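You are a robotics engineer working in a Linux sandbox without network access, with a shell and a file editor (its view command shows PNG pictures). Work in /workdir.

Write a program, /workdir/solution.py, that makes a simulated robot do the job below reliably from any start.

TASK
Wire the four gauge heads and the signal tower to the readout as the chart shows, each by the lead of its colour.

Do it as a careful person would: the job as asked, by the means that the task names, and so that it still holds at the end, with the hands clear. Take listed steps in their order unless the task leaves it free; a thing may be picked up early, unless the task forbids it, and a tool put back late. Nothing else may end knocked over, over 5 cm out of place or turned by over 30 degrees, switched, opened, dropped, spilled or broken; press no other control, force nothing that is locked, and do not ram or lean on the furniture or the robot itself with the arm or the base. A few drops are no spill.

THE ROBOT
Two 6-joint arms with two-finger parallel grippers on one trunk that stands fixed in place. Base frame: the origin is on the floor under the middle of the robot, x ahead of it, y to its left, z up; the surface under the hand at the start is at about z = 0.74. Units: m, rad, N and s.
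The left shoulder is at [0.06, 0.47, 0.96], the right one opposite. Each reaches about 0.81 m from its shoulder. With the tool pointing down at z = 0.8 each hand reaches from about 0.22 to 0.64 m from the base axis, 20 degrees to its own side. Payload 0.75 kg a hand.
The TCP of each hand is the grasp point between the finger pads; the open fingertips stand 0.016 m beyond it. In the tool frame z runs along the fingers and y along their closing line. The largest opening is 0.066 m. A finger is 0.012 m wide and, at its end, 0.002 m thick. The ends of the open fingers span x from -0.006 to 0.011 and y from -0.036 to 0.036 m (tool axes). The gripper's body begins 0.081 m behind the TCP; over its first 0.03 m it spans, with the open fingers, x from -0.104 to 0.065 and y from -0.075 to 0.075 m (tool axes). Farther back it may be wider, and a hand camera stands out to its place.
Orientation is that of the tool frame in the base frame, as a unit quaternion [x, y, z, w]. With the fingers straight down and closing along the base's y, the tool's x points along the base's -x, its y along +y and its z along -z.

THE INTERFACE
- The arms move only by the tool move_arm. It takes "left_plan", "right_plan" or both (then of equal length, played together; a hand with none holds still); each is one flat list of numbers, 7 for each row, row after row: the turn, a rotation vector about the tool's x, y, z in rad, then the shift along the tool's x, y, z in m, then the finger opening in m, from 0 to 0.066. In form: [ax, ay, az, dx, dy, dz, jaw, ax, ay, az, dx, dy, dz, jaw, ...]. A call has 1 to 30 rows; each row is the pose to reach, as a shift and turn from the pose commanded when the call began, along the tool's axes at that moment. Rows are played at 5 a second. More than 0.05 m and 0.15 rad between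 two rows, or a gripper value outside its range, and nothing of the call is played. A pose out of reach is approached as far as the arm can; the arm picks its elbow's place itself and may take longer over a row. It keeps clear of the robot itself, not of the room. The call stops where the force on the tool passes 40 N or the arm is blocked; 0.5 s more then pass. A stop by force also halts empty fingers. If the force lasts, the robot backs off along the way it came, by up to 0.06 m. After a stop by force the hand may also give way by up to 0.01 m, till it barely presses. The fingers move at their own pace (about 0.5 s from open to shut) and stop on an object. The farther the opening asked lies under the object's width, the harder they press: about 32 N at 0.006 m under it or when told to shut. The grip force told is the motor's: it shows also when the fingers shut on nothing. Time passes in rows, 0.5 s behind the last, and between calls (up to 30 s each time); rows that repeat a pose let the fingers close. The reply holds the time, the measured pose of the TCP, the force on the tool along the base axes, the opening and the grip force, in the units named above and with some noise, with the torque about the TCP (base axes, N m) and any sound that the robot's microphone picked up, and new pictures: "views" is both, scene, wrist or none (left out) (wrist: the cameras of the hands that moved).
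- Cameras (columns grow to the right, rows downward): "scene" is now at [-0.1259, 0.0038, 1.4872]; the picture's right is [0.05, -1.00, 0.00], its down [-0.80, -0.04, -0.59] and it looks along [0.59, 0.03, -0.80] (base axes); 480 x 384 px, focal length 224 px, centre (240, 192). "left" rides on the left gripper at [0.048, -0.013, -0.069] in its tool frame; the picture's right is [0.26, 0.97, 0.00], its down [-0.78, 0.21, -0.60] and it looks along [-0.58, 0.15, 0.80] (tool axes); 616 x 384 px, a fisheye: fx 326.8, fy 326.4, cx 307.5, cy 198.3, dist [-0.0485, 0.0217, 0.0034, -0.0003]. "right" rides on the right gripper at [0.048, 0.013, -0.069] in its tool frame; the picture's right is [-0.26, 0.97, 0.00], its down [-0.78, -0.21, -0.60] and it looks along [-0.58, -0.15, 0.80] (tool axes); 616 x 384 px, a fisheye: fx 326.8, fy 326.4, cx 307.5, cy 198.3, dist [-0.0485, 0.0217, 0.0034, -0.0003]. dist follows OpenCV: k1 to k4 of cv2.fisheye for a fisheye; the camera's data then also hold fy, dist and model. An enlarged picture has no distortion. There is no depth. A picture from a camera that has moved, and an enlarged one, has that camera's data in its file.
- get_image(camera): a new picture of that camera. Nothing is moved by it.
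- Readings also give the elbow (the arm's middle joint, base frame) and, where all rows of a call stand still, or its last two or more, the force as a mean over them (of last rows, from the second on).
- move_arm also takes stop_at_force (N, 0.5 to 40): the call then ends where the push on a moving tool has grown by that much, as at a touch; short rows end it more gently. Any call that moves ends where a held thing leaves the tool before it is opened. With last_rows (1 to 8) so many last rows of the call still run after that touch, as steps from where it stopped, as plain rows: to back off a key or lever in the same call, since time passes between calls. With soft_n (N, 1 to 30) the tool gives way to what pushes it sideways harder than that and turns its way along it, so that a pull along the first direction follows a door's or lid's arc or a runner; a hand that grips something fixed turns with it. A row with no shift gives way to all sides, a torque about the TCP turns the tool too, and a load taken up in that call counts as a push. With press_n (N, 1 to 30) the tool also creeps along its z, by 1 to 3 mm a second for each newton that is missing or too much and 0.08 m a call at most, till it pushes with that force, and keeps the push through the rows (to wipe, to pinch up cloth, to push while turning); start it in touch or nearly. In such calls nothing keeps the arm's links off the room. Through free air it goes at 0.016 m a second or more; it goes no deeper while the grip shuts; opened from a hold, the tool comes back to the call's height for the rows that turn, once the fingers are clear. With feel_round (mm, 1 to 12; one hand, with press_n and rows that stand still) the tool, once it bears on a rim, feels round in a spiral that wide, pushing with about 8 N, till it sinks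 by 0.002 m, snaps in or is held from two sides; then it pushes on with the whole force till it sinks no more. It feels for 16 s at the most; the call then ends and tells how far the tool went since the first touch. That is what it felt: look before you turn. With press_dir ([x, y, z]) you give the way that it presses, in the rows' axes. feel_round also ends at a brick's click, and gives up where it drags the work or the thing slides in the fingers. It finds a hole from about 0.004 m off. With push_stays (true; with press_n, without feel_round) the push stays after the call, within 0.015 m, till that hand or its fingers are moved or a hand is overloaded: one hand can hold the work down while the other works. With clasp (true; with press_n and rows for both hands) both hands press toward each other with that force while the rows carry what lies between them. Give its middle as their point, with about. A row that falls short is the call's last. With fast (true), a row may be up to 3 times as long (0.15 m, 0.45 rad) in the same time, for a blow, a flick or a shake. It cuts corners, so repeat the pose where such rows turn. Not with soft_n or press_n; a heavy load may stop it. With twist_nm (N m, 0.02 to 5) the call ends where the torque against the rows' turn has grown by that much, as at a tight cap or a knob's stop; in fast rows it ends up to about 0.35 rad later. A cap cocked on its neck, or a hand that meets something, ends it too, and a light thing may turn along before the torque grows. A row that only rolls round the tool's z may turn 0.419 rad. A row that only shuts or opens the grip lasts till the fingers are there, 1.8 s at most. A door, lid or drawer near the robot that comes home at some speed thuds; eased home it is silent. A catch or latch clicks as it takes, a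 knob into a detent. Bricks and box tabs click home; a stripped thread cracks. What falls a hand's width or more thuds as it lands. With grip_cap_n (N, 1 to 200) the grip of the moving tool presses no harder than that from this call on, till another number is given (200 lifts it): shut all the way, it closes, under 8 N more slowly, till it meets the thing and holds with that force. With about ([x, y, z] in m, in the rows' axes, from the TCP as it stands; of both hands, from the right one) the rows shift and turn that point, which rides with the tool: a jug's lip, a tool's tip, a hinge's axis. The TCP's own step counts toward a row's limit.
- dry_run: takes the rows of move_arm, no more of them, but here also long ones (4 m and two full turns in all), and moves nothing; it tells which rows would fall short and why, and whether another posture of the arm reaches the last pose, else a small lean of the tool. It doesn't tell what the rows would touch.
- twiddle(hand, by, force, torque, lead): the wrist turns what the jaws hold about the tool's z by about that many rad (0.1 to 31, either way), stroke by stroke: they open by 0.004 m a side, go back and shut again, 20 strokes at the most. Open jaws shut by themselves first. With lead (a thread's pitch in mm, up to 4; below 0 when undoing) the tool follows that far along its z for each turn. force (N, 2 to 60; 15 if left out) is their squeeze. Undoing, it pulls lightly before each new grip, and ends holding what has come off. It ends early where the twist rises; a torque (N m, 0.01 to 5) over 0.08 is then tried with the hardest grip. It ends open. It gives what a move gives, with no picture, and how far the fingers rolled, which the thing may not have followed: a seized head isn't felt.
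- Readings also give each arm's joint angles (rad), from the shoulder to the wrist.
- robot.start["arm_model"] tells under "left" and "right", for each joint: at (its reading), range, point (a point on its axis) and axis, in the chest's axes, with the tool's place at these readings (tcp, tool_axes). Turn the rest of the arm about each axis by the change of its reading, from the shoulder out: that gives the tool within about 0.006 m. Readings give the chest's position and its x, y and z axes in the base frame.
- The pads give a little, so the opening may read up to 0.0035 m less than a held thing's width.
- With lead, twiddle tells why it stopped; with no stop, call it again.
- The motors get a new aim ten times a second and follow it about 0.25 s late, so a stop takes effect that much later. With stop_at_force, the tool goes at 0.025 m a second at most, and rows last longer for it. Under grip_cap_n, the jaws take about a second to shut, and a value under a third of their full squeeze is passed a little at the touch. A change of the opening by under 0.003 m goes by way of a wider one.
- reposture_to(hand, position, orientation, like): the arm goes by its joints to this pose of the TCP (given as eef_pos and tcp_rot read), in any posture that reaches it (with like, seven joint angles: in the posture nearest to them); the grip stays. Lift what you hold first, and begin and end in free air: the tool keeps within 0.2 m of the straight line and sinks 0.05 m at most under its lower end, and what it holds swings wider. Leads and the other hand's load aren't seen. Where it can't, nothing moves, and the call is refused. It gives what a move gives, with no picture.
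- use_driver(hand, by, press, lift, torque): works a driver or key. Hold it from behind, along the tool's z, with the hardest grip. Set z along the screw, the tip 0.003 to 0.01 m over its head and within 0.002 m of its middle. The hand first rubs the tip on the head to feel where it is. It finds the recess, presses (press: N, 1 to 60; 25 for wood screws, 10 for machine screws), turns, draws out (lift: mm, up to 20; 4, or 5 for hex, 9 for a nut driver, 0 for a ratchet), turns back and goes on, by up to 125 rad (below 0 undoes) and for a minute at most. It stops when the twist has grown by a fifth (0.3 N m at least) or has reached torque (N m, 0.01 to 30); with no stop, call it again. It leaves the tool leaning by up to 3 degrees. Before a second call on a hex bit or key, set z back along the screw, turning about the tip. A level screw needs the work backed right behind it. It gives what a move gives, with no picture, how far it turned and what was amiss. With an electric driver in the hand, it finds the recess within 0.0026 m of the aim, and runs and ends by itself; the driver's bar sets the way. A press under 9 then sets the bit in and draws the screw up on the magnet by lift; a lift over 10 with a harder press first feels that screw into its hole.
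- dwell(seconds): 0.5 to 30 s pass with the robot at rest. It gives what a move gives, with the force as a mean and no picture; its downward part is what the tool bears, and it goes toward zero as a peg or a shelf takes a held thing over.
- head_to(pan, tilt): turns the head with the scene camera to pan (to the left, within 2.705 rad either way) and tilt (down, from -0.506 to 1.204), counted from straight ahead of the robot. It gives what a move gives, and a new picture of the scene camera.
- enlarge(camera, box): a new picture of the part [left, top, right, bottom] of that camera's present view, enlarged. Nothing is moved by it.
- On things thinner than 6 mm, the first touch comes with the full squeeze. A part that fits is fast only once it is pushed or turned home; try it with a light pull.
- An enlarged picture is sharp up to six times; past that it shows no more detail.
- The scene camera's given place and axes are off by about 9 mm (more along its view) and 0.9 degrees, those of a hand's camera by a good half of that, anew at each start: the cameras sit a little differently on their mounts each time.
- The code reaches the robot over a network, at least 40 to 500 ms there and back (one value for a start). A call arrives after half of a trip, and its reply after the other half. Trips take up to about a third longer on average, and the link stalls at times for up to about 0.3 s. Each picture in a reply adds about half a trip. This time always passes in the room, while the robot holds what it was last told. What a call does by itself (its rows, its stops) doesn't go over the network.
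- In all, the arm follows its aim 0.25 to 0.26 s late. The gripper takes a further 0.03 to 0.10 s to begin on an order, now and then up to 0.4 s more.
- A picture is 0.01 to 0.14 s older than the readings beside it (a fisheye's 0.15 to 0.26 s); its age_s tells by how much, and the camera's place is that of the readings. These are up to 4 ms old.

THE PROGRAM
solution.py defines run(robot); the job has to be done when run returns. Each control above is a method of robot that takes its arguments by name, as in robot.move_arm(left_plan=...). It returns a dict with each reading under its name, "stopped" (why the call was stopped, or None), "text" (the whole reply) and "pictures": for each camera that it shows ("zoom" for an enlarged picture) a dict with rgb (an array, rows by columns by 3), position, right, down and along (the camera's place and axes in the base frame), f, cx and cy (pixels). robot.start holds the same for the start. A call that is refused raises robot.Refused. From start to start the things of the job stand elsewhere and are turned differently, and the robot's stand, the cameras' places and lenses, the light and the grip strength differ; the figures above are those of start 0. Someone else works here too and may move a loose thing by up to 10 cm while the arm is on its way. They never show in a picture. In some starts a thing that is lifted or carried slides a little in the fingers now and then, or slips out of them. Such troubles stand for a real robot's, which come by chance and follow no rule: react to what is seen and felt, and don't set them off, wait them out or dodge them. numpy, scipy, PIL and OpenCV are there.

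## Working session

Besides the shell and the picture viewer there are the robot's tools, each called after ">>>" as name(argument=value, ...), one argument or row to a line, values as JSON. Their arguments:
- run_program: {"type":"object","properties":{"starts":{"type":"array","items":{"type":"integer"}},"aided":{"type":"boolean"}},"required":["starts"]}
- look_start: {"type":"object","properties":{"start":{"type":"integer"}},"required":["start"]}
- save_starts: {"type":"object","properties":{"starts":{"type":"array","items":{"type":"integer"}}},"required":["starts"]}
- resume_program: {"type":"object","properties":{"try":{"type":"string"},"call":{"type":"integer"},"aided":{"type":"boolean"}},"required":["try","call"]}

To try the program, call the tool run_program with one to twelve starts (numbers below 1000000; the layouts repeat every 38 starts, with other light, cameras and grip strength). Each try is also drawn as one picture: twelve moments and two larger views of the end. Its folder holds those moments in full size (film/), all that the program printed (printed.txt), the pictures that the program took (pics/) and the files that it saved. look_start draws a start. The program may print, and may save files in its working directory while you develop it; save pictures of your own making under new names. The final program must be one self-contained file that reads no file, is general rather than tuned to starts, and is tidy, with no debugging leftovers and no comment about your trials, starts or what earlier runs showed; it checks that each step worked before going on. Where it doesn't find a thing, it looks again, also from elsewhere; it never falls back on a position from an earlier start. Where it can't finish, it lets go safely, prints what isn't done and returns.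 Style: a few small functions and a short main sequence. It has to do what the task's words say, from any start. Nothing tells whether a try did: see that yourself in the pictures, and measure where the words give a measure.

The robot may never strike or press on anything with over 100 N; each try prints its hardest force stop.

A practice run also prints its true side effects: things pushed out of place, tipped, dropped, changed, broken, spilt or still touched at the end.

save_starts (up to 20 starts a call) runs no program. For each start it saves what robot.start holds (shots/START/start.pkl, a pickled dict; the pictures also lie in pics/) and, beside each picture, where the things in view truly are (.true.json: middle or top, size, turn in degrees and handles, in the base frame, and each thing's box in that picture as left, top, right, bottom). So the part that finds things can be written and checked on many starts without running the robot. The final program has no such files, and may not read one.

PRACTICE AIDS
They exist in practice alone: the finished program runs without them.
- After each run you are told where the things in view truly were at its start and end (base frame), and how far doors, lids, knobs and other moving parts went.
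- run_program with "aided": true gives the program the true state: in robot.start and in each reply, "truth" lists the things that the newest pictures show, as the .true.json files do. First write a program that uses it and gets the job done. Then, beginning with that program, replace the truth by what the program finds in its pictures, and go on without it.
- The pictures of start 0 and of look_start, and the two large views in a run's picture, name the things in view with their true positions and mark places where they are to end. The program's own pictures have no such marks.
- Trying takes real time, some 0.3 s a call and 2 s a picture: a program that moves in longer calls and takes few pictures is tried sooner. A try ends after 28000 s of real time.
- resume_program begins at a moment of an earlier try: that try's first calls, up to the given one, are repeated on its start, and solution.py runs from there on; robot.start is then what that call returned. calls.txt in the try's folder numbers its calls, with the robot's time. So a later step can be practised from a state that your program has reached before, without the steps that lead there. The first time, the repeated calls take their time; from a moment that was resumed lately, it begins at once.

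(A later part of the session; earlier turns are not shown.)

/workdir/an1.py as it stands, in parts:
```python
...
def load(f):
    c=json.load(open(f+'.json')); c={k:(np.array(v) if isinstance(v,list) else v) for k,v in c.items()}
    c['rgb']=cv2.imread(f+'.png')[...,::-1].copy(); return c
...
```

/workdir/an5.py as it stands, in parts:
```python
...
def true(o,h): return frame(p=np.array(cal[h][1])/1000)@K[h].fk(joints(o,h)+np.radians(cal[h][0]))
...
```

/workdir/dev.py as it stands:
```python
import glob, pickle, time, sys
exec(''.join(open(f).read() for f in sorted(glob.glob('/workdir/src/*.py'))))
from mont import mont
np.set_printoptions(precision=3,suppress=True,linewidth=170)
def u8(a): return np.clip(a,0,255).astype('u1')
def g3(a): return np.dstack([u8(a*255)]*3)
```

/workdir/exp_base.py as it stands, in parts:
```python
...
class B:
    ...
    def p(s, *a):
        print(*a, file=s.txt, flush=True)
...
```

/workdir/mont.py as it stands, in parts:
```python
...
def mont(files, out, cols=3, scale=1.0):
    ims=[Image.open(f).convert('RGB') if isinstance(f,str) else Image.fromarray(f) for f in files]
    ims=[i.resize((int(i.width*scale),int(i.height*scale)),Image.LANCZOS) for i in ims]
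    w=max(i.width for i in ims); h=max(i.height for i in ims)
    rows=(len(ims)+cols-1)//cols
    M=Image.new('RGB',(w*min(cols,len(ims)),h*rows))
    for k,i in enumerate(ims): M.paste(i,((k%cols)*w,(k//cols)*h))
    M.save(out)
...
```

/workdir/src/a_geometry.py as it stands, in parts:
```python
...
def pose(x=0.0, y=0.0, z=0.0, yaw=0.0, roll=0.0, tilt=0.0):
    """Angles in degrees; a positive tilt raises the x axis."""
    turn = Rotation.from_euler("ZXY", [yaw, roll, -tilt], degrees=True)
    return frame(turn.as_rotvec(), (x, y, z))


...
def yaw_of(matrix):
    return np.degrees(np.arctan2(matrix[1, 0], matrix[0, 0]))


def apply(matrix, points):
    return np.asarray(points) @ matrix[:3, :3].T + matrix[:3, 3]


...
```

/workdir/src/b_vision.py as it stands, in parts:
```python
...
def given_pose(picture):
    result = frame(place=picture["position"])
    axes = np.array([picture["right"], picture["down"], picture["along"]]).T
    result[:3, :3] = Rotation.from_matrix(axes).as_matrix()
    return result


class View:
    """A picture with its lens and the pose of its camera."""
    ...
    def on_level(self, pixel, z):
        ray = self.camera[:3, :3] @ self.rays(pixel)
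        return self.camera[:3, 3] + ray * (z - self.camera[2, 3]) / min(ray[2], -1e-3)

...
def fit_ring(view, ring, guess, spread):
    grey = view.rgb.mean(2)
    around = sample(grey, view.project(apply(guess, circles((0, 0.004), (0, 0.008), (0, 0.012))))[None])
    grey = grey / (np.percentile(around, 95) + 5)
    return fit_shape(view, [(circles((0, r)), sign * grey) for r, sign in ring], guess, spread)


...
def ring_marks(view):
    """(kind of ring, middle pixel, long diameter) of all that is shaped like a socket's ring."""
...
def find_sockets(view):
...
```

```bash
cd /workdir && cat solution.py | tail -60; cat an5.py; cat mont.py; ls runs; ls runs/010_start0; cat runs/010_start0/out.txt | tail -70
```

```text
        s.o = s.r.move_arm(**{h + '_plan': rows}, **kw)
        p1, r1 = s.pose(h)
        s.log.append(('go', h, tag, s.o))
        s.p(h, tag, 'at', p1, 'err mm', np.round((p1 - p) * 1000, 1), 'deg', np.round(np.degrees((r1 * r.inv()).as_rotvec()), 1), s.o['stopped'], s.o[h + '_force'], s.o[h + '_opening'])
    def zoom(s, cam, box, tag=''):
        o = s.r.enlarge(camera=cam, box=[float(b) for b in box]); s.log.append(('zoom', cam, tag, {**s.o, **o, 'box': box}))
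        return o
    def save(s):
        pickle.dump(s.log, open('log.pkl', 'wb'))

def proj(c, p):
    d = np.array(p) - c['position']
    return np.array([c['cx'] + c['f'] * (d @ c['right']) / (d @ c['along']), c['cy'] + c['f'] * (d @ c['down']) / (d @ c['along'])])

import cv2
def rot(v): return cv2.Rodrigues(np.asarray(v, float))[0]
def rotvec(m): return R.from_matrix(m).as_rotvec()
def frame(r=np.eye(3), p=(0, 0, 0)):
    t = np.eye(4); t[:3, :3] = r; t[:3, 3] = p
    return t
class Kin:
    def __init__(s, m, chest):
        k = [0, 1, 3, 4, 5, 6]
        s.axis = np.array(m['axis'])[k]; s.axis /= np.linalg.norm(s.axis, axis=1, keepdims=True)
        s.point = np.array(m['point'])[k] + chest; s.at = np.array(m['at'])[k]
        s.home = frame(R.from_matrix(np.array(m['tool_axes']).T).as_matrix(), np.array(m['tcp']) + chest)
    def fk(s, q, jac=False):
        T = np.eye(4); ax = []; pt = []
        for a, p, d in zip(s.axis, s.point, q - s.at):
            ax.append(T[:3, :3] @ a); pt.append(T[:3, :3] @ p + T[:3, 3]); r = rot(a * d); T = T @ frame(r, p - r @ p)
        T = T @ s.home
        return (T, np.vstack([np.array(ax).T, np.cross(ax, T[:3, 3] - pt).T])) if jac else T
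    def ik(s, G, q):
        for _ in range(30):
            T, J = s.fk(q, True); e = np.r_[rotvec(G[:3, :3] @ T[:3, :3].T), G[:3, 3] - T[:3, 3]]
            if abs(e).max() < 1e-6: break
            d = np.linalg.solve(J.T @ J + 1e-5 * np.eye(6), J.T @ e); q = q + d * min(1, 0.4 / abs(d).max())
        return q
def joints(o, h): return np.delete(o[h + '_joint angles'], 2)
def read(o, h): return frame(R.from_quat(o[h + '_tcp_rot']).as_matrix(), o[h + '_eef_pos'])

def survey(robot, cam, corners):
    uv = np.array([proj(cam, p) for p in corners])
    lo = np.clip(np.floor(uv.min(0)), 0, None); n = np.ceil((np.minimum(uv.max(0), (480, 384)) - lo) / (80, 64)).astype(int)
    lo = np.minimum(lo, (480, 384) - n * (80, 64))
    tiles = [[robot.enlarge(camera='scene', box=[float(v) for v in (lo[0] + 80 * i, lo[1] + 64 * j, lo[0] + 80 * i + 80, lo[1] + 64 * j + 64)])['pictures']['zoom'] for i in range(n[0])] for j in range(n[1])]
    return {**tiles[0][0], 'rgb': np.vstack([np.hstack([t['rgb'] for t in row]) for row in tiles])}

def run(robot):
    b = B(robot)
    b.log.append(('start', '', '', robot.start))
    b.go('right', [0.3, -0.5, 1.05], tool(0, 0))
    b.go('left', [0.3, 0.5, 1.05], tool(0, 0))
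    c = robot.head_to(pan=0, tilt=0.9)['pictures']['scene']
    b.log.append(('survey', '', '', survey(robot, c, [(0.2, 0.52, 0.74), (0.2, -0.52, 0.74), (0.8, 0, 1.05)])))
    for h, sg in (('left', 1), ('right', -1)):
        for x, y, z, yaw, tilt, roll in ((.27, .2, 1.0, -10, 36, -10), (.42, .3, .96, -65, 20, 0), (.33, .35, .86, 0, 15, -20), (.33, .2, .84, 0, 20, 0), (.34, .05, .84, 0, 20, -25), (.3, .1, .88, -45, 25, 0), (.3, .12, .88, 50, 20, 0), (.4, .15, .96, 70, 15, 0)):
            b.go(h, [x, sg * y, z], tool(sg * yaw, tilt, sg * roll), hold=2, views='wrist', tag='cal')
        b.go(h, [0.3, sg * 0.5, 1.05], tool(0, 0))
    b.save()
from an2 import *
exec(open('exp_kin.py').read())
st=pickle.load(open('shots/0/start.pkl','rb'))
K={h:Kin(st['arm_model'][h],st['chest position']) for h in ('left','right')}
cal={'right':([0.5,-0.1,-0.7,-1.3,2.1,4.7],[4,-1,-7],[4.8,2.3,.3]),'left':([1.6,.3,.1,-6.3,0,-.2],[0,-6,-3],[-3,1.6,.4])}
def true(o,h): return frame(p=np.array(cal[h][1])/1000)@K[h].fk(joints(o,h)+np.radians(cal[h][0]))
def cam(o,h,c):
    T=true(o,h)@frame(p=np.array(cal[h][2])/1000)@np.linalg.inv(read(o,h))@frame(axes(c),c['position'])
    return {**c,'position':T[:3,3],'right':T[:3,0],'down':T[:3,1],'along':T[:3,2]}
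L=[l for l in pickle.load(open('runs/004_start0/log.pkl','rb')) if l[0]=='right']; ims=[]
for (_,_,o,z),ax in zip(L,(0,1)):
    c=cam(o,'right',z['pictures']['zoom']); T=true(o,'left')
    im=rect(c,T[:3,3]-0.1*T[:3,2],T[:3,ax],T[:3,2],560,560,0.0005); ims.append(grid((255*(im/255)**0.6).astype('u1'),20))
cv2.imwrite('tmp/m.png',np.hstack(ims)[...,::-1])
# fingertip corners
import glob
for r in sorted(glob.glob('runs/011_*'))+glob.glob('runs/005_*'):
    L=pickle.load(open(r+'/log.pkl','rb')); row=[]
    for h in ('left','right'):
        os=[o for k,hh,t,o in L if t=='cal' and hh==h]; c=os[0]['pictures'][h]
        g=np.max([cv2.GaussianBlur(o['pictures'][h]['rgb'].mean(2),(0,0),.7) for o in os],0); M=np.linalg.inv(read(os[0],h))@frame(axes(c),c['position'])
        m=g<0.6*np.median(g[:80]); m[:60]=0; ys,xs=np.nonzero(m); d=unpix(c,np.stack([xs,ys],1)+.5)@M[:3,:3].T; d/=d[:,2:]
        y=d[:,1]*0.085+M[1,3]; cs=[d[np.argmax(np.where(sg*y>0,d[:,0]*0.085-0.5*sg*y,-9))] for sg in (1,-1)]
        z=0.0659/(cs[0][1]-cs[1][1]); row+=list((M[:3,3]+z*(cs[0]+cs[1])/2)*1000)
    print(r,np.round(row,1))
import sys, numpy as np
from PIL import Image
def mont(files, out, cols=3, scale=1.0):
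    ims=[Image.open(f).convert('RGB') if isinstance(f,str) else Image.fromarray(f) for f in files]
    ims=[i.resize((int(i.width*scale),int(i.height*scale)),Image.LANCZOS) for i in ims]
    w=max(i.width for i in ims); h=max(i.height for i in ims)
    rows=(len(ims)+cols-1)//cols
    M=Image.new('RGB',(w*min(cols,len(ims)),h*rows))
    for k,i in enumerate(ims): M.paste(i,((k%cols)*w,(k//cols)*h))
    M.save(out)
if __name__=='__main__':
    mont(sys.argv[4:],sys.argv[1],int(sys.argv[2]),float(sys.argv[3]))
002_start1
003_start0
004_start0
005_start0
005_start3
006_start0
006_start5
007_start0
008_start0
009_start0
010_start0
011_start1
011_start11
011_start2
011_start4
011_start5
011_start6
011_start8
011_start9
calls.txt
film
film.png
log.pkl
out.txt
pics
printed.txt
rec.pkl
solution.py
goal [340.  20. 830.]
 [338.4  22.7 826.1] lag [-4. 10. -3.  3.  7. -9.] [-1.4, 2.8, 1.6] 0.0659 0.1 []
 [ 350.6 -160.   797.6] lag [ -6.  13.  -5.   4.   0. -12.] [-0.4, 0.0, 2.3] 0.0301 0.0 []
      err [-3.4 -2.  -2.4]
 trim [ 353.3 -157.7  799.2] lag [-4.  8. -7. -3. -1. -0.] [-2.9, -2.3, 0.5] 0.0301 0.0 []
      err [-0.7  0.3 -0.8]
 [ 354.  -155.3  765.9] lag [ -4.  10.   6.   8.  -4. -15.] [1.3, -0.1, 0.9] 0.0301 0.1 []
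      err [-0.   2.7  0.9]
 trim [ 354.7 -156.8  765.9] lag [-3. -5.  7. -9. -4.  3.] [1.6, 1.3, -0.9] 0.0301 0.0 []
      err [0.7 1.2 0.9]
 [ 352.  -158.9  741.6] lag [-0.  7.  4. -1. -7. -3.] [-0.4, -0.7, 1.6] 0.0301 0.0 []
      err [-2.  -0.9 -1.4]
shut [ 351.8 -158.7  741.3] lag [-1.  7.  4. -1. -6. -3.] [-0.7, -1.0, 0.7] 0.0134 32.2 []
 [ 354.2 -159.3  798. ] lag [  0. -20.  -2.  -1.  -5.   5.] [0.8, 0.8, -3.0] 0.0134 31.8 []
      err [ 0.2 -1.3 -2. ]
 [ 452.9 -167.8  799.1] lag [  4.   7.  -8. -11.   4.   8.] [-1.6, -2.2, 0.8] 0.0134 31.7 []
      err [-0.7 -0.8 -0.9]
goal [440.  20. 820.]
 [440.8  21.3 818.5] lag [ 1.  7. -4.  9.  2. -4.] [-3.0, 1.3, 3.2] 0.0659 0.0 []
gap0.03 [ 469.8 -167.3  764.5] lag [ -3.   6.  -5. -13.  -5.   7.] [-2.1, -2.6, 0.5] 0.0134 32.0 []
      err [-1.   1.5 -0.3]
gap0.02 [ 480.2 -168.9  764.9] lag [-4.  7. -6. -4.  2. -0.] [-2.7, -1.7, 1.5] 0.0134 32.1 []
      err [-0.5  0.9  0.1]
gap0.012 [ 488.8 -170.6  764.5] lag [-2.  6. -4. -9.  1.  4.] [-3.8, -1.9, 0.9] 0.0134 32.4 []
      err [ 0.1  0.1 -0.3]
gap0.008 [ 492.4 -171.3  764.1] lag [ -1.   5.  -5. -14.   3.   5.] [-2.8, -2.6, 0.5] 0.0134 31.8 []
      err [-0.3 -0.2 -0.7]
gap0.005 [ 494.9 -170.9  764.4] lag [-5.  3. -1. -6. -6. -4.] [-3.0, -3.2, 1.1] 0.0134 32.0 []
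      err [-0.8  0.5 -0.4]
 [ 498.6 -171.6  764.8] lag [ -4.   2.   1.  -6. -10.   3.] [-2.7, -3.3, 1.4] 0.0134 32.1 []
      err [-0.1  0.1  0. ]
gap-0.002 [ 500.8 -172.9  764. ] lag [-5.  5. -8. -4. -1. -0.] [-4.8, -3.7, 0.7] 0.0134 31.6 []
      err [-1.8 -0.8 -0.8]
gap-0.005 [ 502.8 -174.2  763.9] lag [ -4.   7. -11.  -8.  -1.  -2.] [-5.6, -4.7, 1.1] 0.0134 31.6 []
      err [-2.8 -1.8 -0.9]
gap-0.008 [ 504.2 -174.3  763.8] lag [ -6.   9. -17.  -7.   0.  -9.] [-7.2, -4.6, 2.3] 0.0134 32.4 []
      err [-4.4 -1.6 -1. ]
gap-0.011 [ 507.  -174.3  764.1] lag [ -6.   9. -14. -10.  -4.  -8.] [-9.3, -6.6, 4.1] 0.0134 31.9 []
      err [-4.6 -1.3 -0.7]
gap-0.013 [ 508.  -174.3  763.6] lag [ -8.   7. -12. -16. -11.  -8.] [-11.7, -6.9, 5.9] 0.0134 32.4 []
      err [-5.6 -1.  -1.2]
push3 [ 510.5 -174.9  763.9] lag [-18.  -0. -15. -29. -25.   0.] [-11.9, -5.9, 1.4] 0.0134 32.2 []
      err [-3.1 -1.6 -0.9]
push6 [ 513.  -174.9  764. ] lag [-30.  -7. -23. -29. -26. -11.] [-17.5, -6.8, -1.2] 0.0134 32.6 ['heard: snap']
      err [-0.5 -1.6 -0.8]
push9 [ 515.2 -173.2  765.5] lag [-44. -19. -23. -39. -31.  -8.] [-16.7, -4.9, -4.7] 0.0134 31.9 []
      err [1.6 0.1 0.7]
push12 [ 521.6 -172.3  768. ] lag [-54. -36. -24. -32. -18. -17.] [-12.6, 0.5, -7.3] 0.0134 32.0 []
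      err [8.  0.9 3.2]
 [ 519.7 -173.2  766.6] lag [  7. -10.   8.   7.  19.   9.] [11.7, 6.0, -3.8] 0.0134 31.9 []
      err [6.1 0.  1.8]
id0 [ 519.6 -173.1  766.5] lag [35. -0. -0. -0.  1.  2.] [4.3, -2.5, -0.3] 0.0134 32.0 []
id0 [ 519.8 -173.4  766.6] lag [-30.   1.   0. -17.   2.  13.] [-3.8, 1.8, 2.0] 0.0134 31.3 []
id1 [ 519.8 -173.2  761. ] lag [-1. 19. 11.  1. -5. -8.] [-4.6, -3.4, 12.9] 0.0134 31.9 []
id1 [ 519.3 -173.1  763. ] lag [  2. -45.   8. -12.  -4.   7.] [4.2, 3.7, -8.6] 0.0134 32.4 []
id2 [ 518.8 -173.6  762.9] lag [-0. -6. 32.  2.  7.  5.] [13.6, 9.0, 1.4] 0.0134 31.6 []
id2 [ 518.8 -172.8  765. ] lag [  1.  -6. -25. -15. -12.   1.] [-8.4, -6.7, -5.6] 0.0134 32.1 []
id3 [ 519.  -172.5  764.7] lag [ 6. -6. 10.  1. -6. -1.] [1.2, 0.9, 3.9] 0.0134 32.2 []
id3 [ 518.8 -173.3  764.5] lag [ -5.  -6.   2. -23.  -6.  -0.] [0.0, 1.5, -3.4] 0.0134 31.8 []
id4 [ 517.6 -174.3  765. ] lag [-4. -6.  9.  4. 12. 13.] [8.5, 5.3, -3.3] 0.0134 32.0 []
id4 [ 519.9 -173.   763.6] lag [  3.  -5.  -1.  -6. -25.  -7.] [-6.3, -4.8, 5.2] 0.0134 31.9 []
id5 [ 519.7 -173.1  763.6] lag [ 2. -6. -0. -4.  8. 13.] [1.4, 0.9, -1.2] 0.0134 31.7 []
id5 [ 519.6 -174.1  763.8] lag [  4.  -5.   2. -13.   1.   2.] [2.2, 0.5, -1.8] 0.0134 32.5 []
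 [ 519.6 -173.8  763.8] lag [ 3. -6.  2. -8.  1. 14.] [4.0, 2.2, -4.5] 0.0134 31.9 []
open [ 519.2 -173.9  763.8] lag [  3.  -5.   2. -11.   0.   7.] [1.2, 0.0, -0.5] 0.0294 0.1 []
```

View /workdir/start0/pics/000_scene.png

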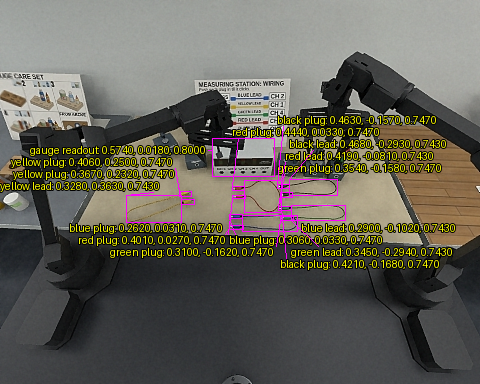

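```bash
cd /workdir && cat > t0.py <<'E'
from dev import *
ims=[]
for r in sorted(glob.glob('runs/011_*')):
    L=pickle.load(open(r+'/log.pkl','rb')); s=[o for k,h,t,o in L if k=='survey'][0]; print(r,s['rgb'].shape,s['f'],s['position'], L[0][3]['pictures']['scene']['position'],L[0][3]['head pan, tilt'])
    ims.append(s['rgb'])
mont(ims[:4],'tmp/m.png',2,0.55); mont(ims[4:],'tmp/m2.png',2,0.55)
E
python3 t0.py
```

```text
runs/011_start1 (1152, 1920, 3) 1287.5 [-0.119  0.     1.485] [-0.114  0.007  1.492] [0.07, 0.819]
runs/011_start11 (1152, 1920, 3) 1226.9 [-0.123  0.     1.49 ] [-0.12   0.006  1.496] [0.065, 0.834]
runs/011_start2 (1152, 1920, 3) 1194.8 [-0.124  0.     1.49 ] [-0.129  0.013  1.485] [0.164, 0.965]
runs/011_start4 (1152, 1920, 3) 1318.7 [-0.124  0.     1.49 ] [-0.127  0.006  1.486] [0.075, 0.944]
runs/011_start5 (1152, 1920, 3) 1165.5 [-0.123  0.     1.49 ] [-0.13  -0.009  1.482] [-0.11, 0.993]
runs/011_start6 (1152, 1920, 3) 1315.0 [-0.124 -0.     1.49 ] [-0.116 -0.004  1.502] [-0.042, 0.768]
runs/011_start8 (1152, 1920, 3) 1184.5 [-0.124  0.     1.49 ] [-0.13  -0.022  1.486] [-0.283, 0.949]
runs/011_start9 (1152, 1920, 3) 1444.9 [-0.123 -0.     1.49 ] [-0.116  0.014  1.503] [0.157, 0.747]
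```

View /workdir/tmp/m.png

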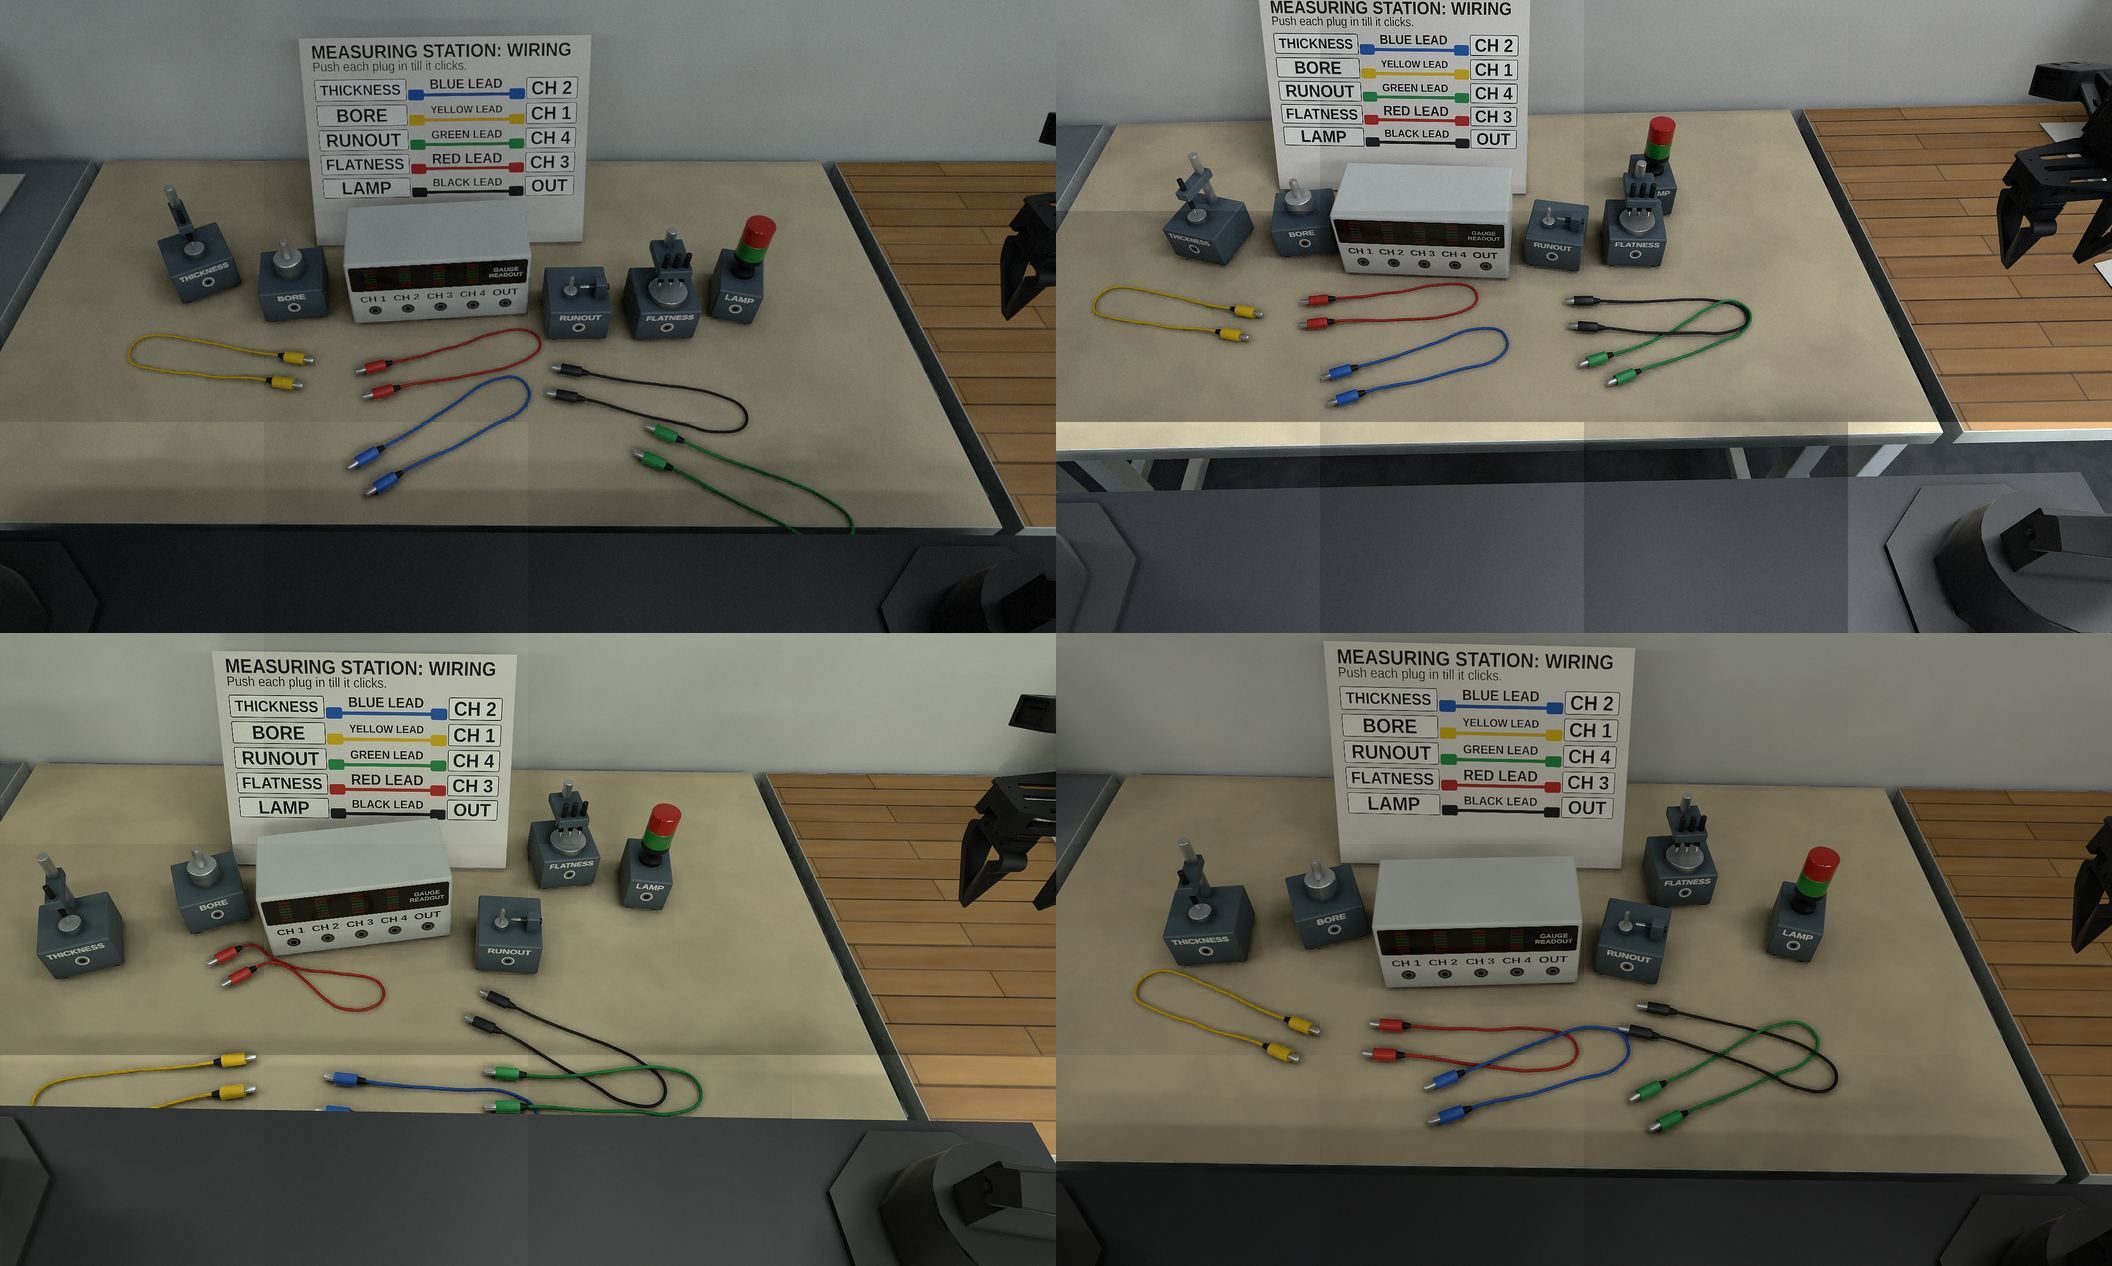

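View /workdir/tmp/m2.png

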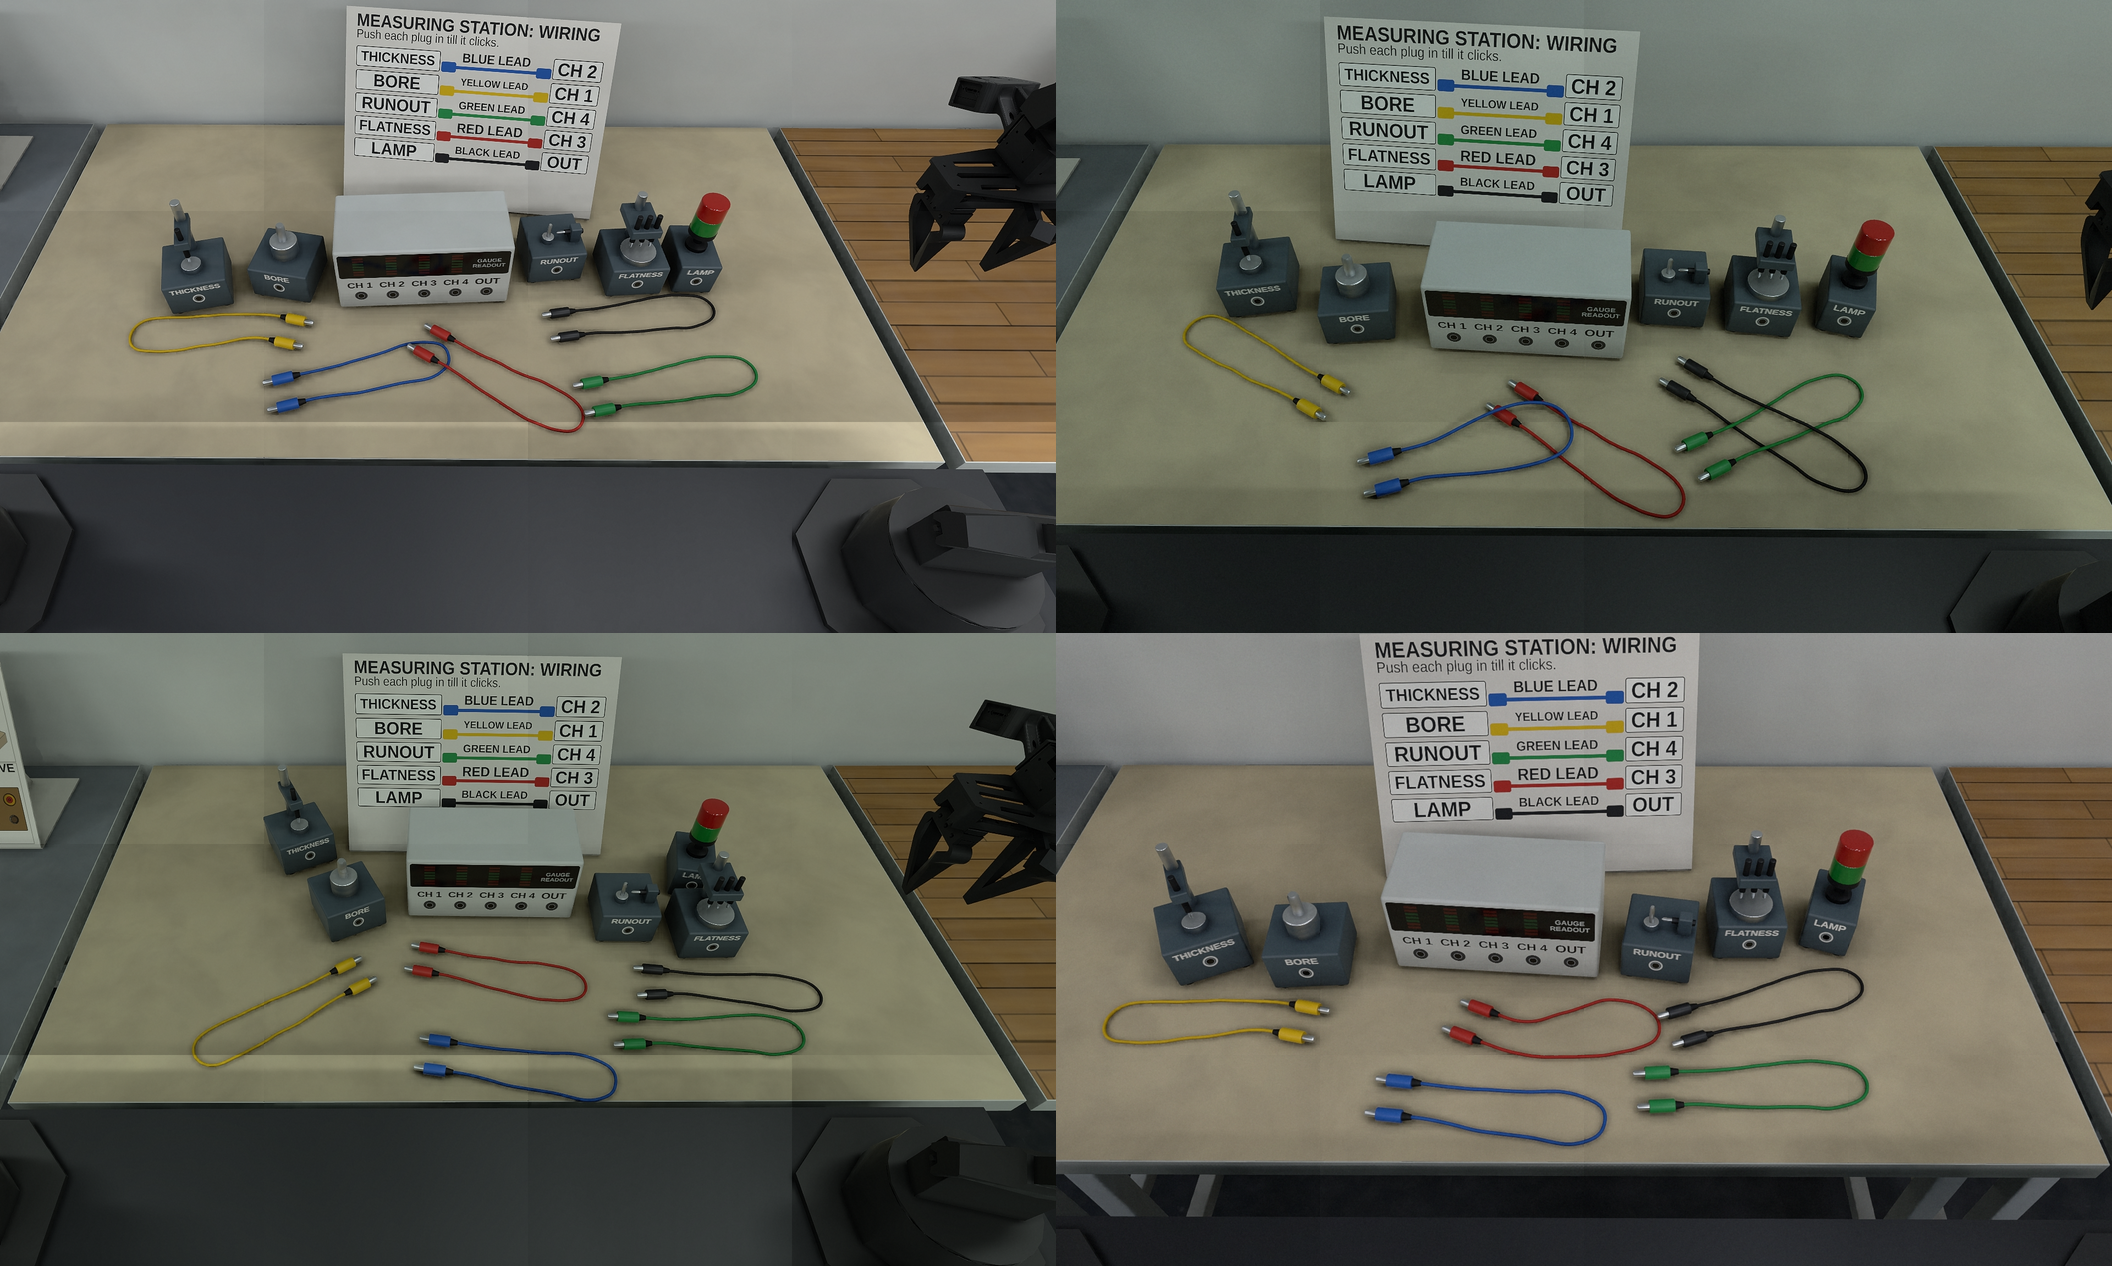

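```bash
cd /workdir && cat > t0.py <<'E'
from dev import *
for n in (1,8,11):
    L=pickle.load(open('runs/011_start%d/log.pkl'%n,'rb')); s=[o for k,h,t,o in L if k=='survey'][0]; v=View(s,given_pose(s))
    st=L[0][3]; print(n,st['chest position'],s['along'],s['cx'],s['cy'])
    for t in st['truth']:
        if 'plug' not in t['name'] and 'lead' not in t['name']: print('  ',{k:t[k] for k in t if k!='box'})
    if n==1:
      for ring,pixel,d in ring_marks(v):
        place=v.on_level(pixel,SOCKET_Z); size=d/v.focal[0]*np.linalg.norm(place-v.camera[:3,3])
        if 0.3<place[0]<0.7: 
            at,f=max((fit_ring(v, ring, pose(*place, yaw), (0, 0, 0.25, 0.001, 0.001, 0)) for yaw in (-20, 20)), key=lambda fit: fit[1])
            print(len(ring),pixel,place,round(size,4),round(yaw_of(at)),f)
      cv2.imwrite('tmp/m.png',cv2.resize(s['rgb'][470:640,330:1380],None,fx=1.8,fy=1.8,interpolation=cv2.INTER_CUBIC)[...,::-1])
E
python3 t0.py
```

```text
1 [0.0001, 0.0001, 0.96] [ 0.622  0.    -0.783] 858.0 636.0
   {'name': 'flatness head', 'centre': [0.555, -0.249, 0.81], 'size': [0.085, 0.09, 0.14], 'yaw': -87.0, 'tilt': 0, 'foot_top_z': [0.74, 0.88]}
2 [1212.723  595.404] [ 0.485 -0.258  0.77 ] 0.0178 8 0.7361111111111112
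2 [1051.937  595.437] [ 0.485 -0.141  0.77 ] 0.0169 7 0.6527777777777778
2 [1336.72   561.784] [ 0.518 -0.356  0.77 ] 0.019 -7 0.625
2 [534.557 558.96 ] [0.52 0.24 0.77] 0.0176 0 0.6805555555555556
2 [378.454 512.718] [0.568 0.367 0.77 ] 0.0188 18 0.6388888888888888
2 [352.752 451.705] [0.635 0.403 0.77 ] 0.0317 27 0.3125
2 [903.594 531.529] [ 0.548 -0.035  0.77 ] 0.0063 12 0.4027777777777778
1 [266.709 638.386] [0.445 0.418 0.77 ] 0.0506 19 0.013888888888888888
1 [682.184 564.283] [0.515 0.13  0.77 ] 0.0173 0 0.8333333333333334
1 [741.531 560.882] [0.519 0.086 0.77 ] 0.017 1 0.8888888888888888
1 [800.623 557.569] [0.522 0.042 0.77 ] 0.0169 8 0.8055555555555556
1 [859.369 554.208] [ 0.525 -0.001  0.77 ] 0.0171 7 0.8611111111111112
1 [918.079 550.811] [ 0.529 -0.045  0.77 ] 0.0169 9 0.7777777777777778
1 [914.609 724.502] [ 0.371 -0.038  0.77 ] 0.0652 -20 0.0
8 [0.0, 0.0001, 0.96] [ 0.62   0.    -0.784] 786.0 588.0
   {'name': 'bore head', 'centre': [0.545, 0.126, 0.797], 'size': [0.09, 0.09, 0.115], 'yaw': -64.0, 'tilt': 0, 'foot_top_z': [0.74, 0.855]}
11 [0.0001, 0.0, 0.9601] [ 0.622  0.001 -0.783] 810.0 600.0
   {'name': 'gauge readout', 'centre': [0.623, 0.113, 0.8], 'size': [0.25, 0.12, 0.12], 'yaw': -95.0, 'tilt': 0, 'foot_top_z': [0.74, 0.86]}
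```

View /workdir/tmp/m.png

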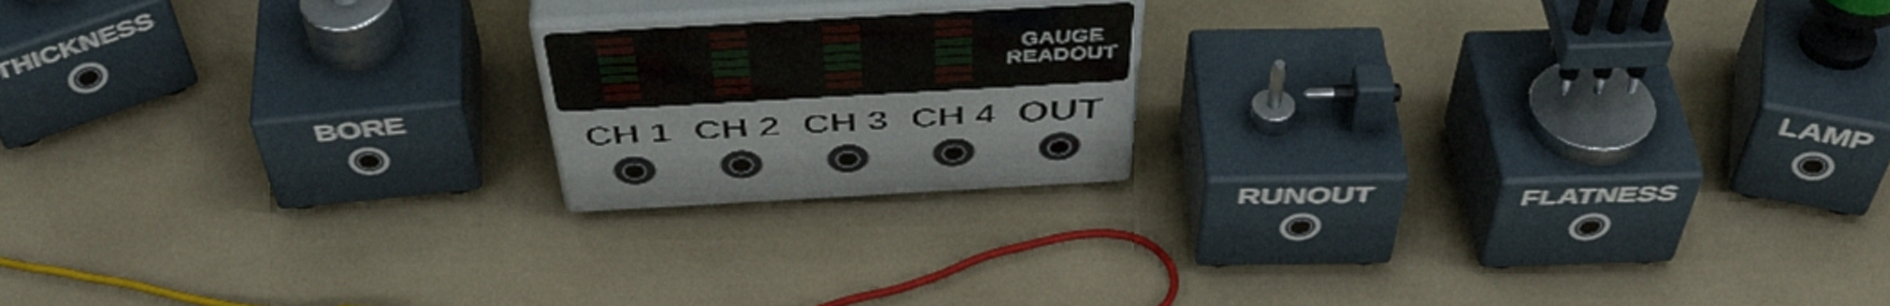

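```bash
cd /workdir && ls shots/8 shots/8/pics; cat > t0.py <<'E'
from dev import *
import json
ims=[]
for n in range(12):
    T={}
    for f in glob.glob('shots/%d/**/*.true.json'%n,recursive=True):
        d=json.load(open(f)); d=d if isinstance(d,list) else d.get('things',d)
        for t in d: T[(t['name'],tuple(t.get('centre',t.get('middle',[0]))))]=t
    for r in glob.glob('runs/0*_start%d/log.pkl'%n):
        for l in pickle.load(open(r,'rb')):
            for o in l:
                if isinstance(o,dict):
                    for t in o.get('truth',[]) or []:
                        if 'plug' not in t['name'] and 'lead' not in t['name'] and not any(k[0]==t['name'] for k in T): T[(t['name'],0)]=t
    im=np.full((330,560,3),255,'u1'); P=lambda p:(int(280-p[1]*500),int(430-p[0]*500))
    for (name,_),t in T.items():
        if 'lead' in name or 'centre' not in t or t['size'][0]>0.5: continue
        at=pose(*t['centre'],t['yaw']); c=apply(at,np.array([[1,1,0],[1,-1,0],[-1,-1,0],[-1,1,0]])*t['size']/2)
        cv2.polylines(im,[np.array([P(p) for p in c])],True,(0,0,0) if 'plug' not in name else (200,0,0)); 
        if 'plug' not in name: cv2.putText(im,name[:5],P(np.array(t['centre'])+(0,.03,0)),0,.35,(0,0,200))
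    cv2.line(im,P((.176,1)),P((.176,-1)),(0,150,0)); cv2.putText(im,str(n),(5,20),0,.7,(0,0,0)); ims.append(im)
    if n in (8,11): print(n,[(k[0],t['centre'],t['yaw'],t['size']) for k,t in T.items() if 'tower' in k[0] or 'flat' in k[0] or 'runout' in k[0]])
mont(ims,'tmp/m.png',3,1)
E
python3 t0.py
```

```text
shots/8:
pics
start.pkl

shots/8/pics:
000_left.json
000_left.png
000_left.true.json
000_right.json
000_right.png
000_right.true.json
000_scene.json
000_scene.png
000_scene.true.json
8 [('flatness head', [0.5, -0.403, 0.81], -89.0, [0.085, 0.09, 0.14]), ('runout head', [0.532, -0.289, 0.787], -91.0, [0.085, 0.09, 0.094])]
11 [('flatness head', [0.619, -0.2, 0.81], -93.0, [0.085, 0.09, 0.14]), ('runout head', [0.618, -0.083, 0.787], -102.0, [0.085, 0.09, 0.094])]
```

View /workdir/tmp/m.png

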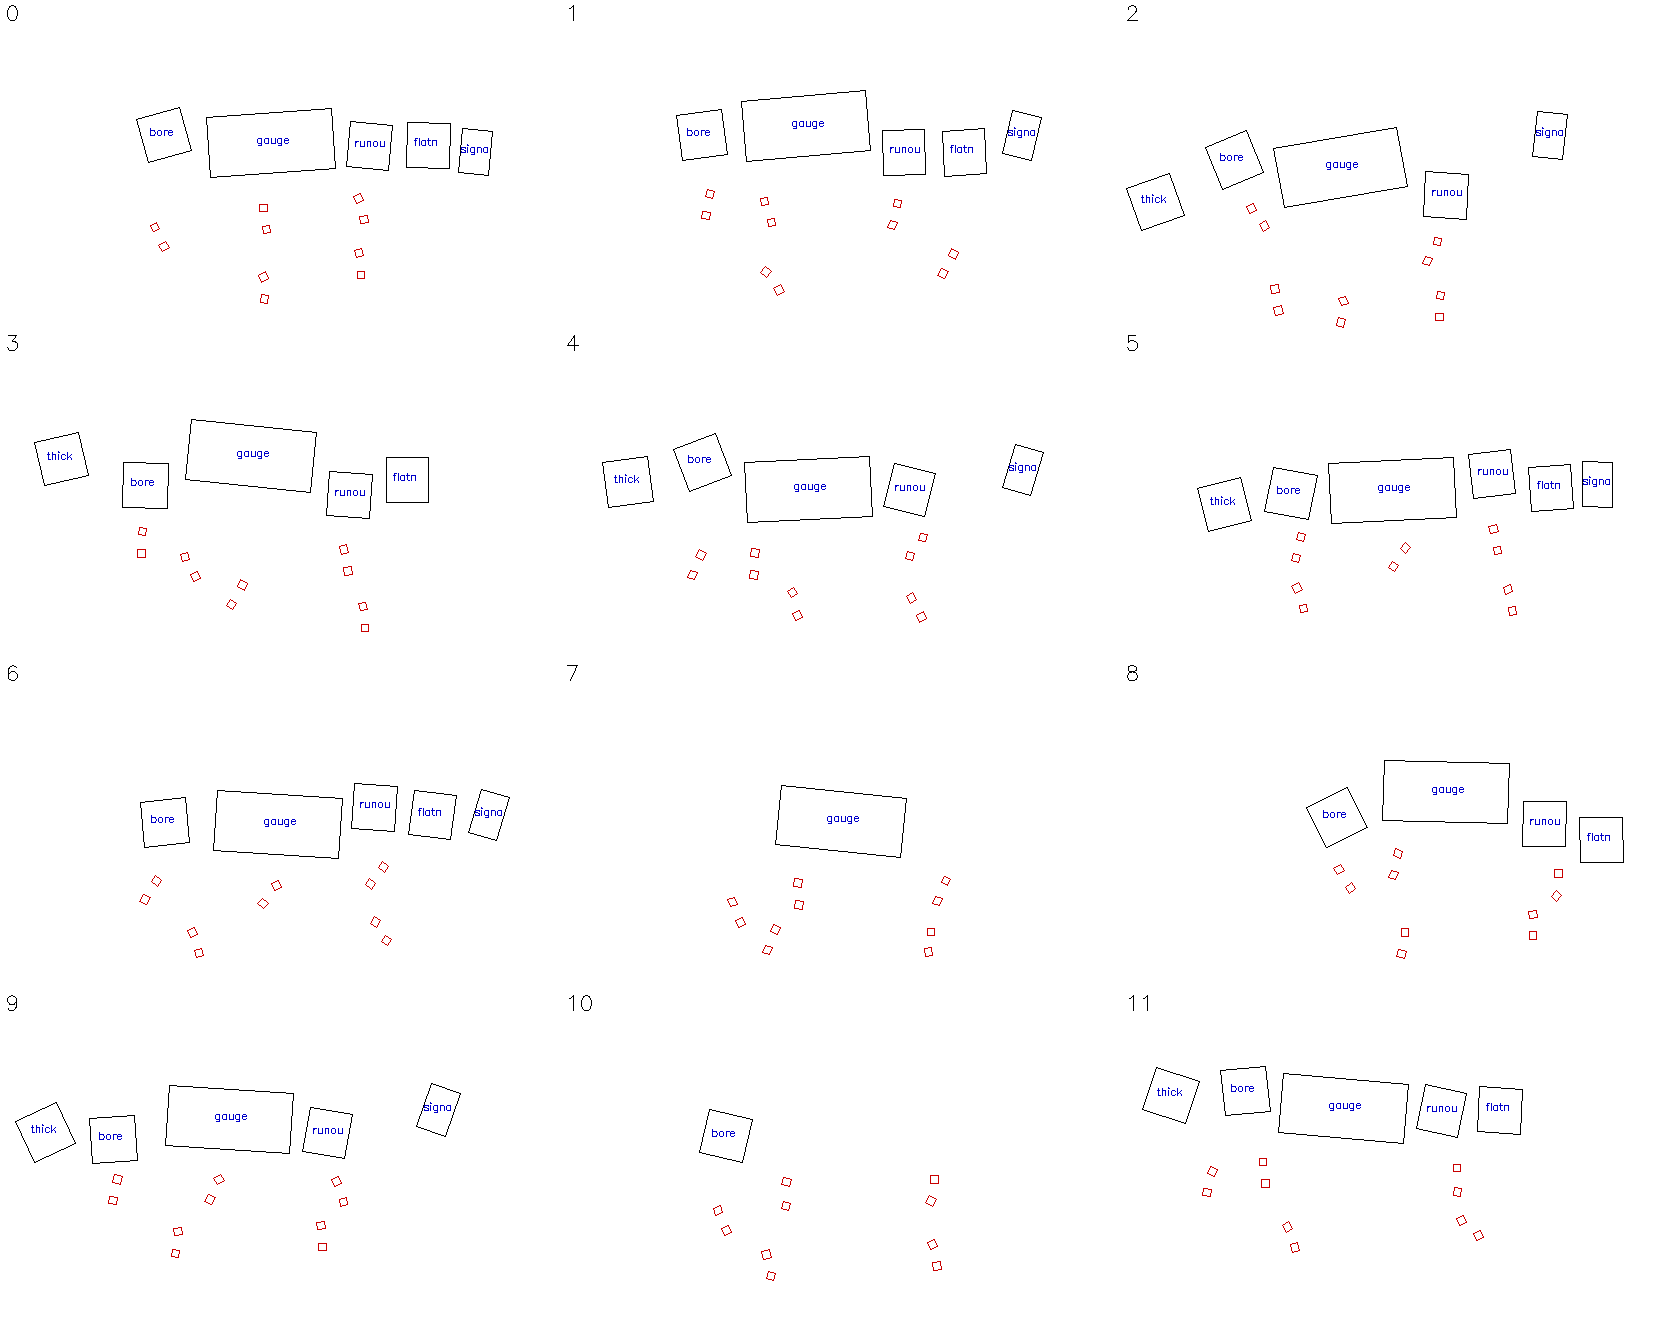

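```bash
cd /workdir && cat > t0.py <<'E'
from dev import *
ims=[]
for n,px in ((8,(715/.55,(806-633)/.55)),(11,((1662-1056)/.55,123/.55)),(4,((1824-1056)/.55,(855-633)/.55))):
    L=pickle.load(open('runs/011_start%d/log.pkl'%n,'rb')); s=[o for k,h,t,o in L if k=='survey'][0]; v=View(s,given_pose(s))
    print(n,'tower top',v.on_level(np.array(px),0.888),[('%.3f %.3f %d'%(*s.at[:2,3],yaw_of(s.at))) for s in sorted(find_sockets(v),key=lambda s:-s.at[1,3])])
    x,y=map(int,px); ims.append(s['rgb'][y-30:y+300,x-260:x+120])
mont(ims,'tmp/m.png',3,1.6)
E
python3 t0.py
```

```text
8 tower top [ 0.628 -0.408  0.888] ['0.651 0.196 30', '0.510 0.108 29', '0.544 0.004 -1', '0.543 -0.042 0', '0.542 -0.088 -1', '0.541 -0.133 0', '0.541 -0.179 0', '0.493 -0.284 3', '0.462 -0.399 4']
11 tower top [ 0.753 -0.241  0.888] ['0.604 0.463 -20', '0.616 0.299 1', '0.577 0.205 -4', '0.575 0.160 -4', '0.573 0.115 -4', '0.570 0.069 -4', '0.568 0.024 -4', '0.589 -0.075 -15', '0.593 -0.200 2']
4 tower top [ 0.57  -0.36   0.888] ['0.515 0.435 4', '0.554 0.271 20', '0.474 0.162 2', '0.475 0.116 2', '0.477 0.069 2', '0.479 0.023 2', '0.480 -0.024 2', '0.488 -0.120 -16', '0.626 -0.214 8', '0.525 -0.345 -14']
```

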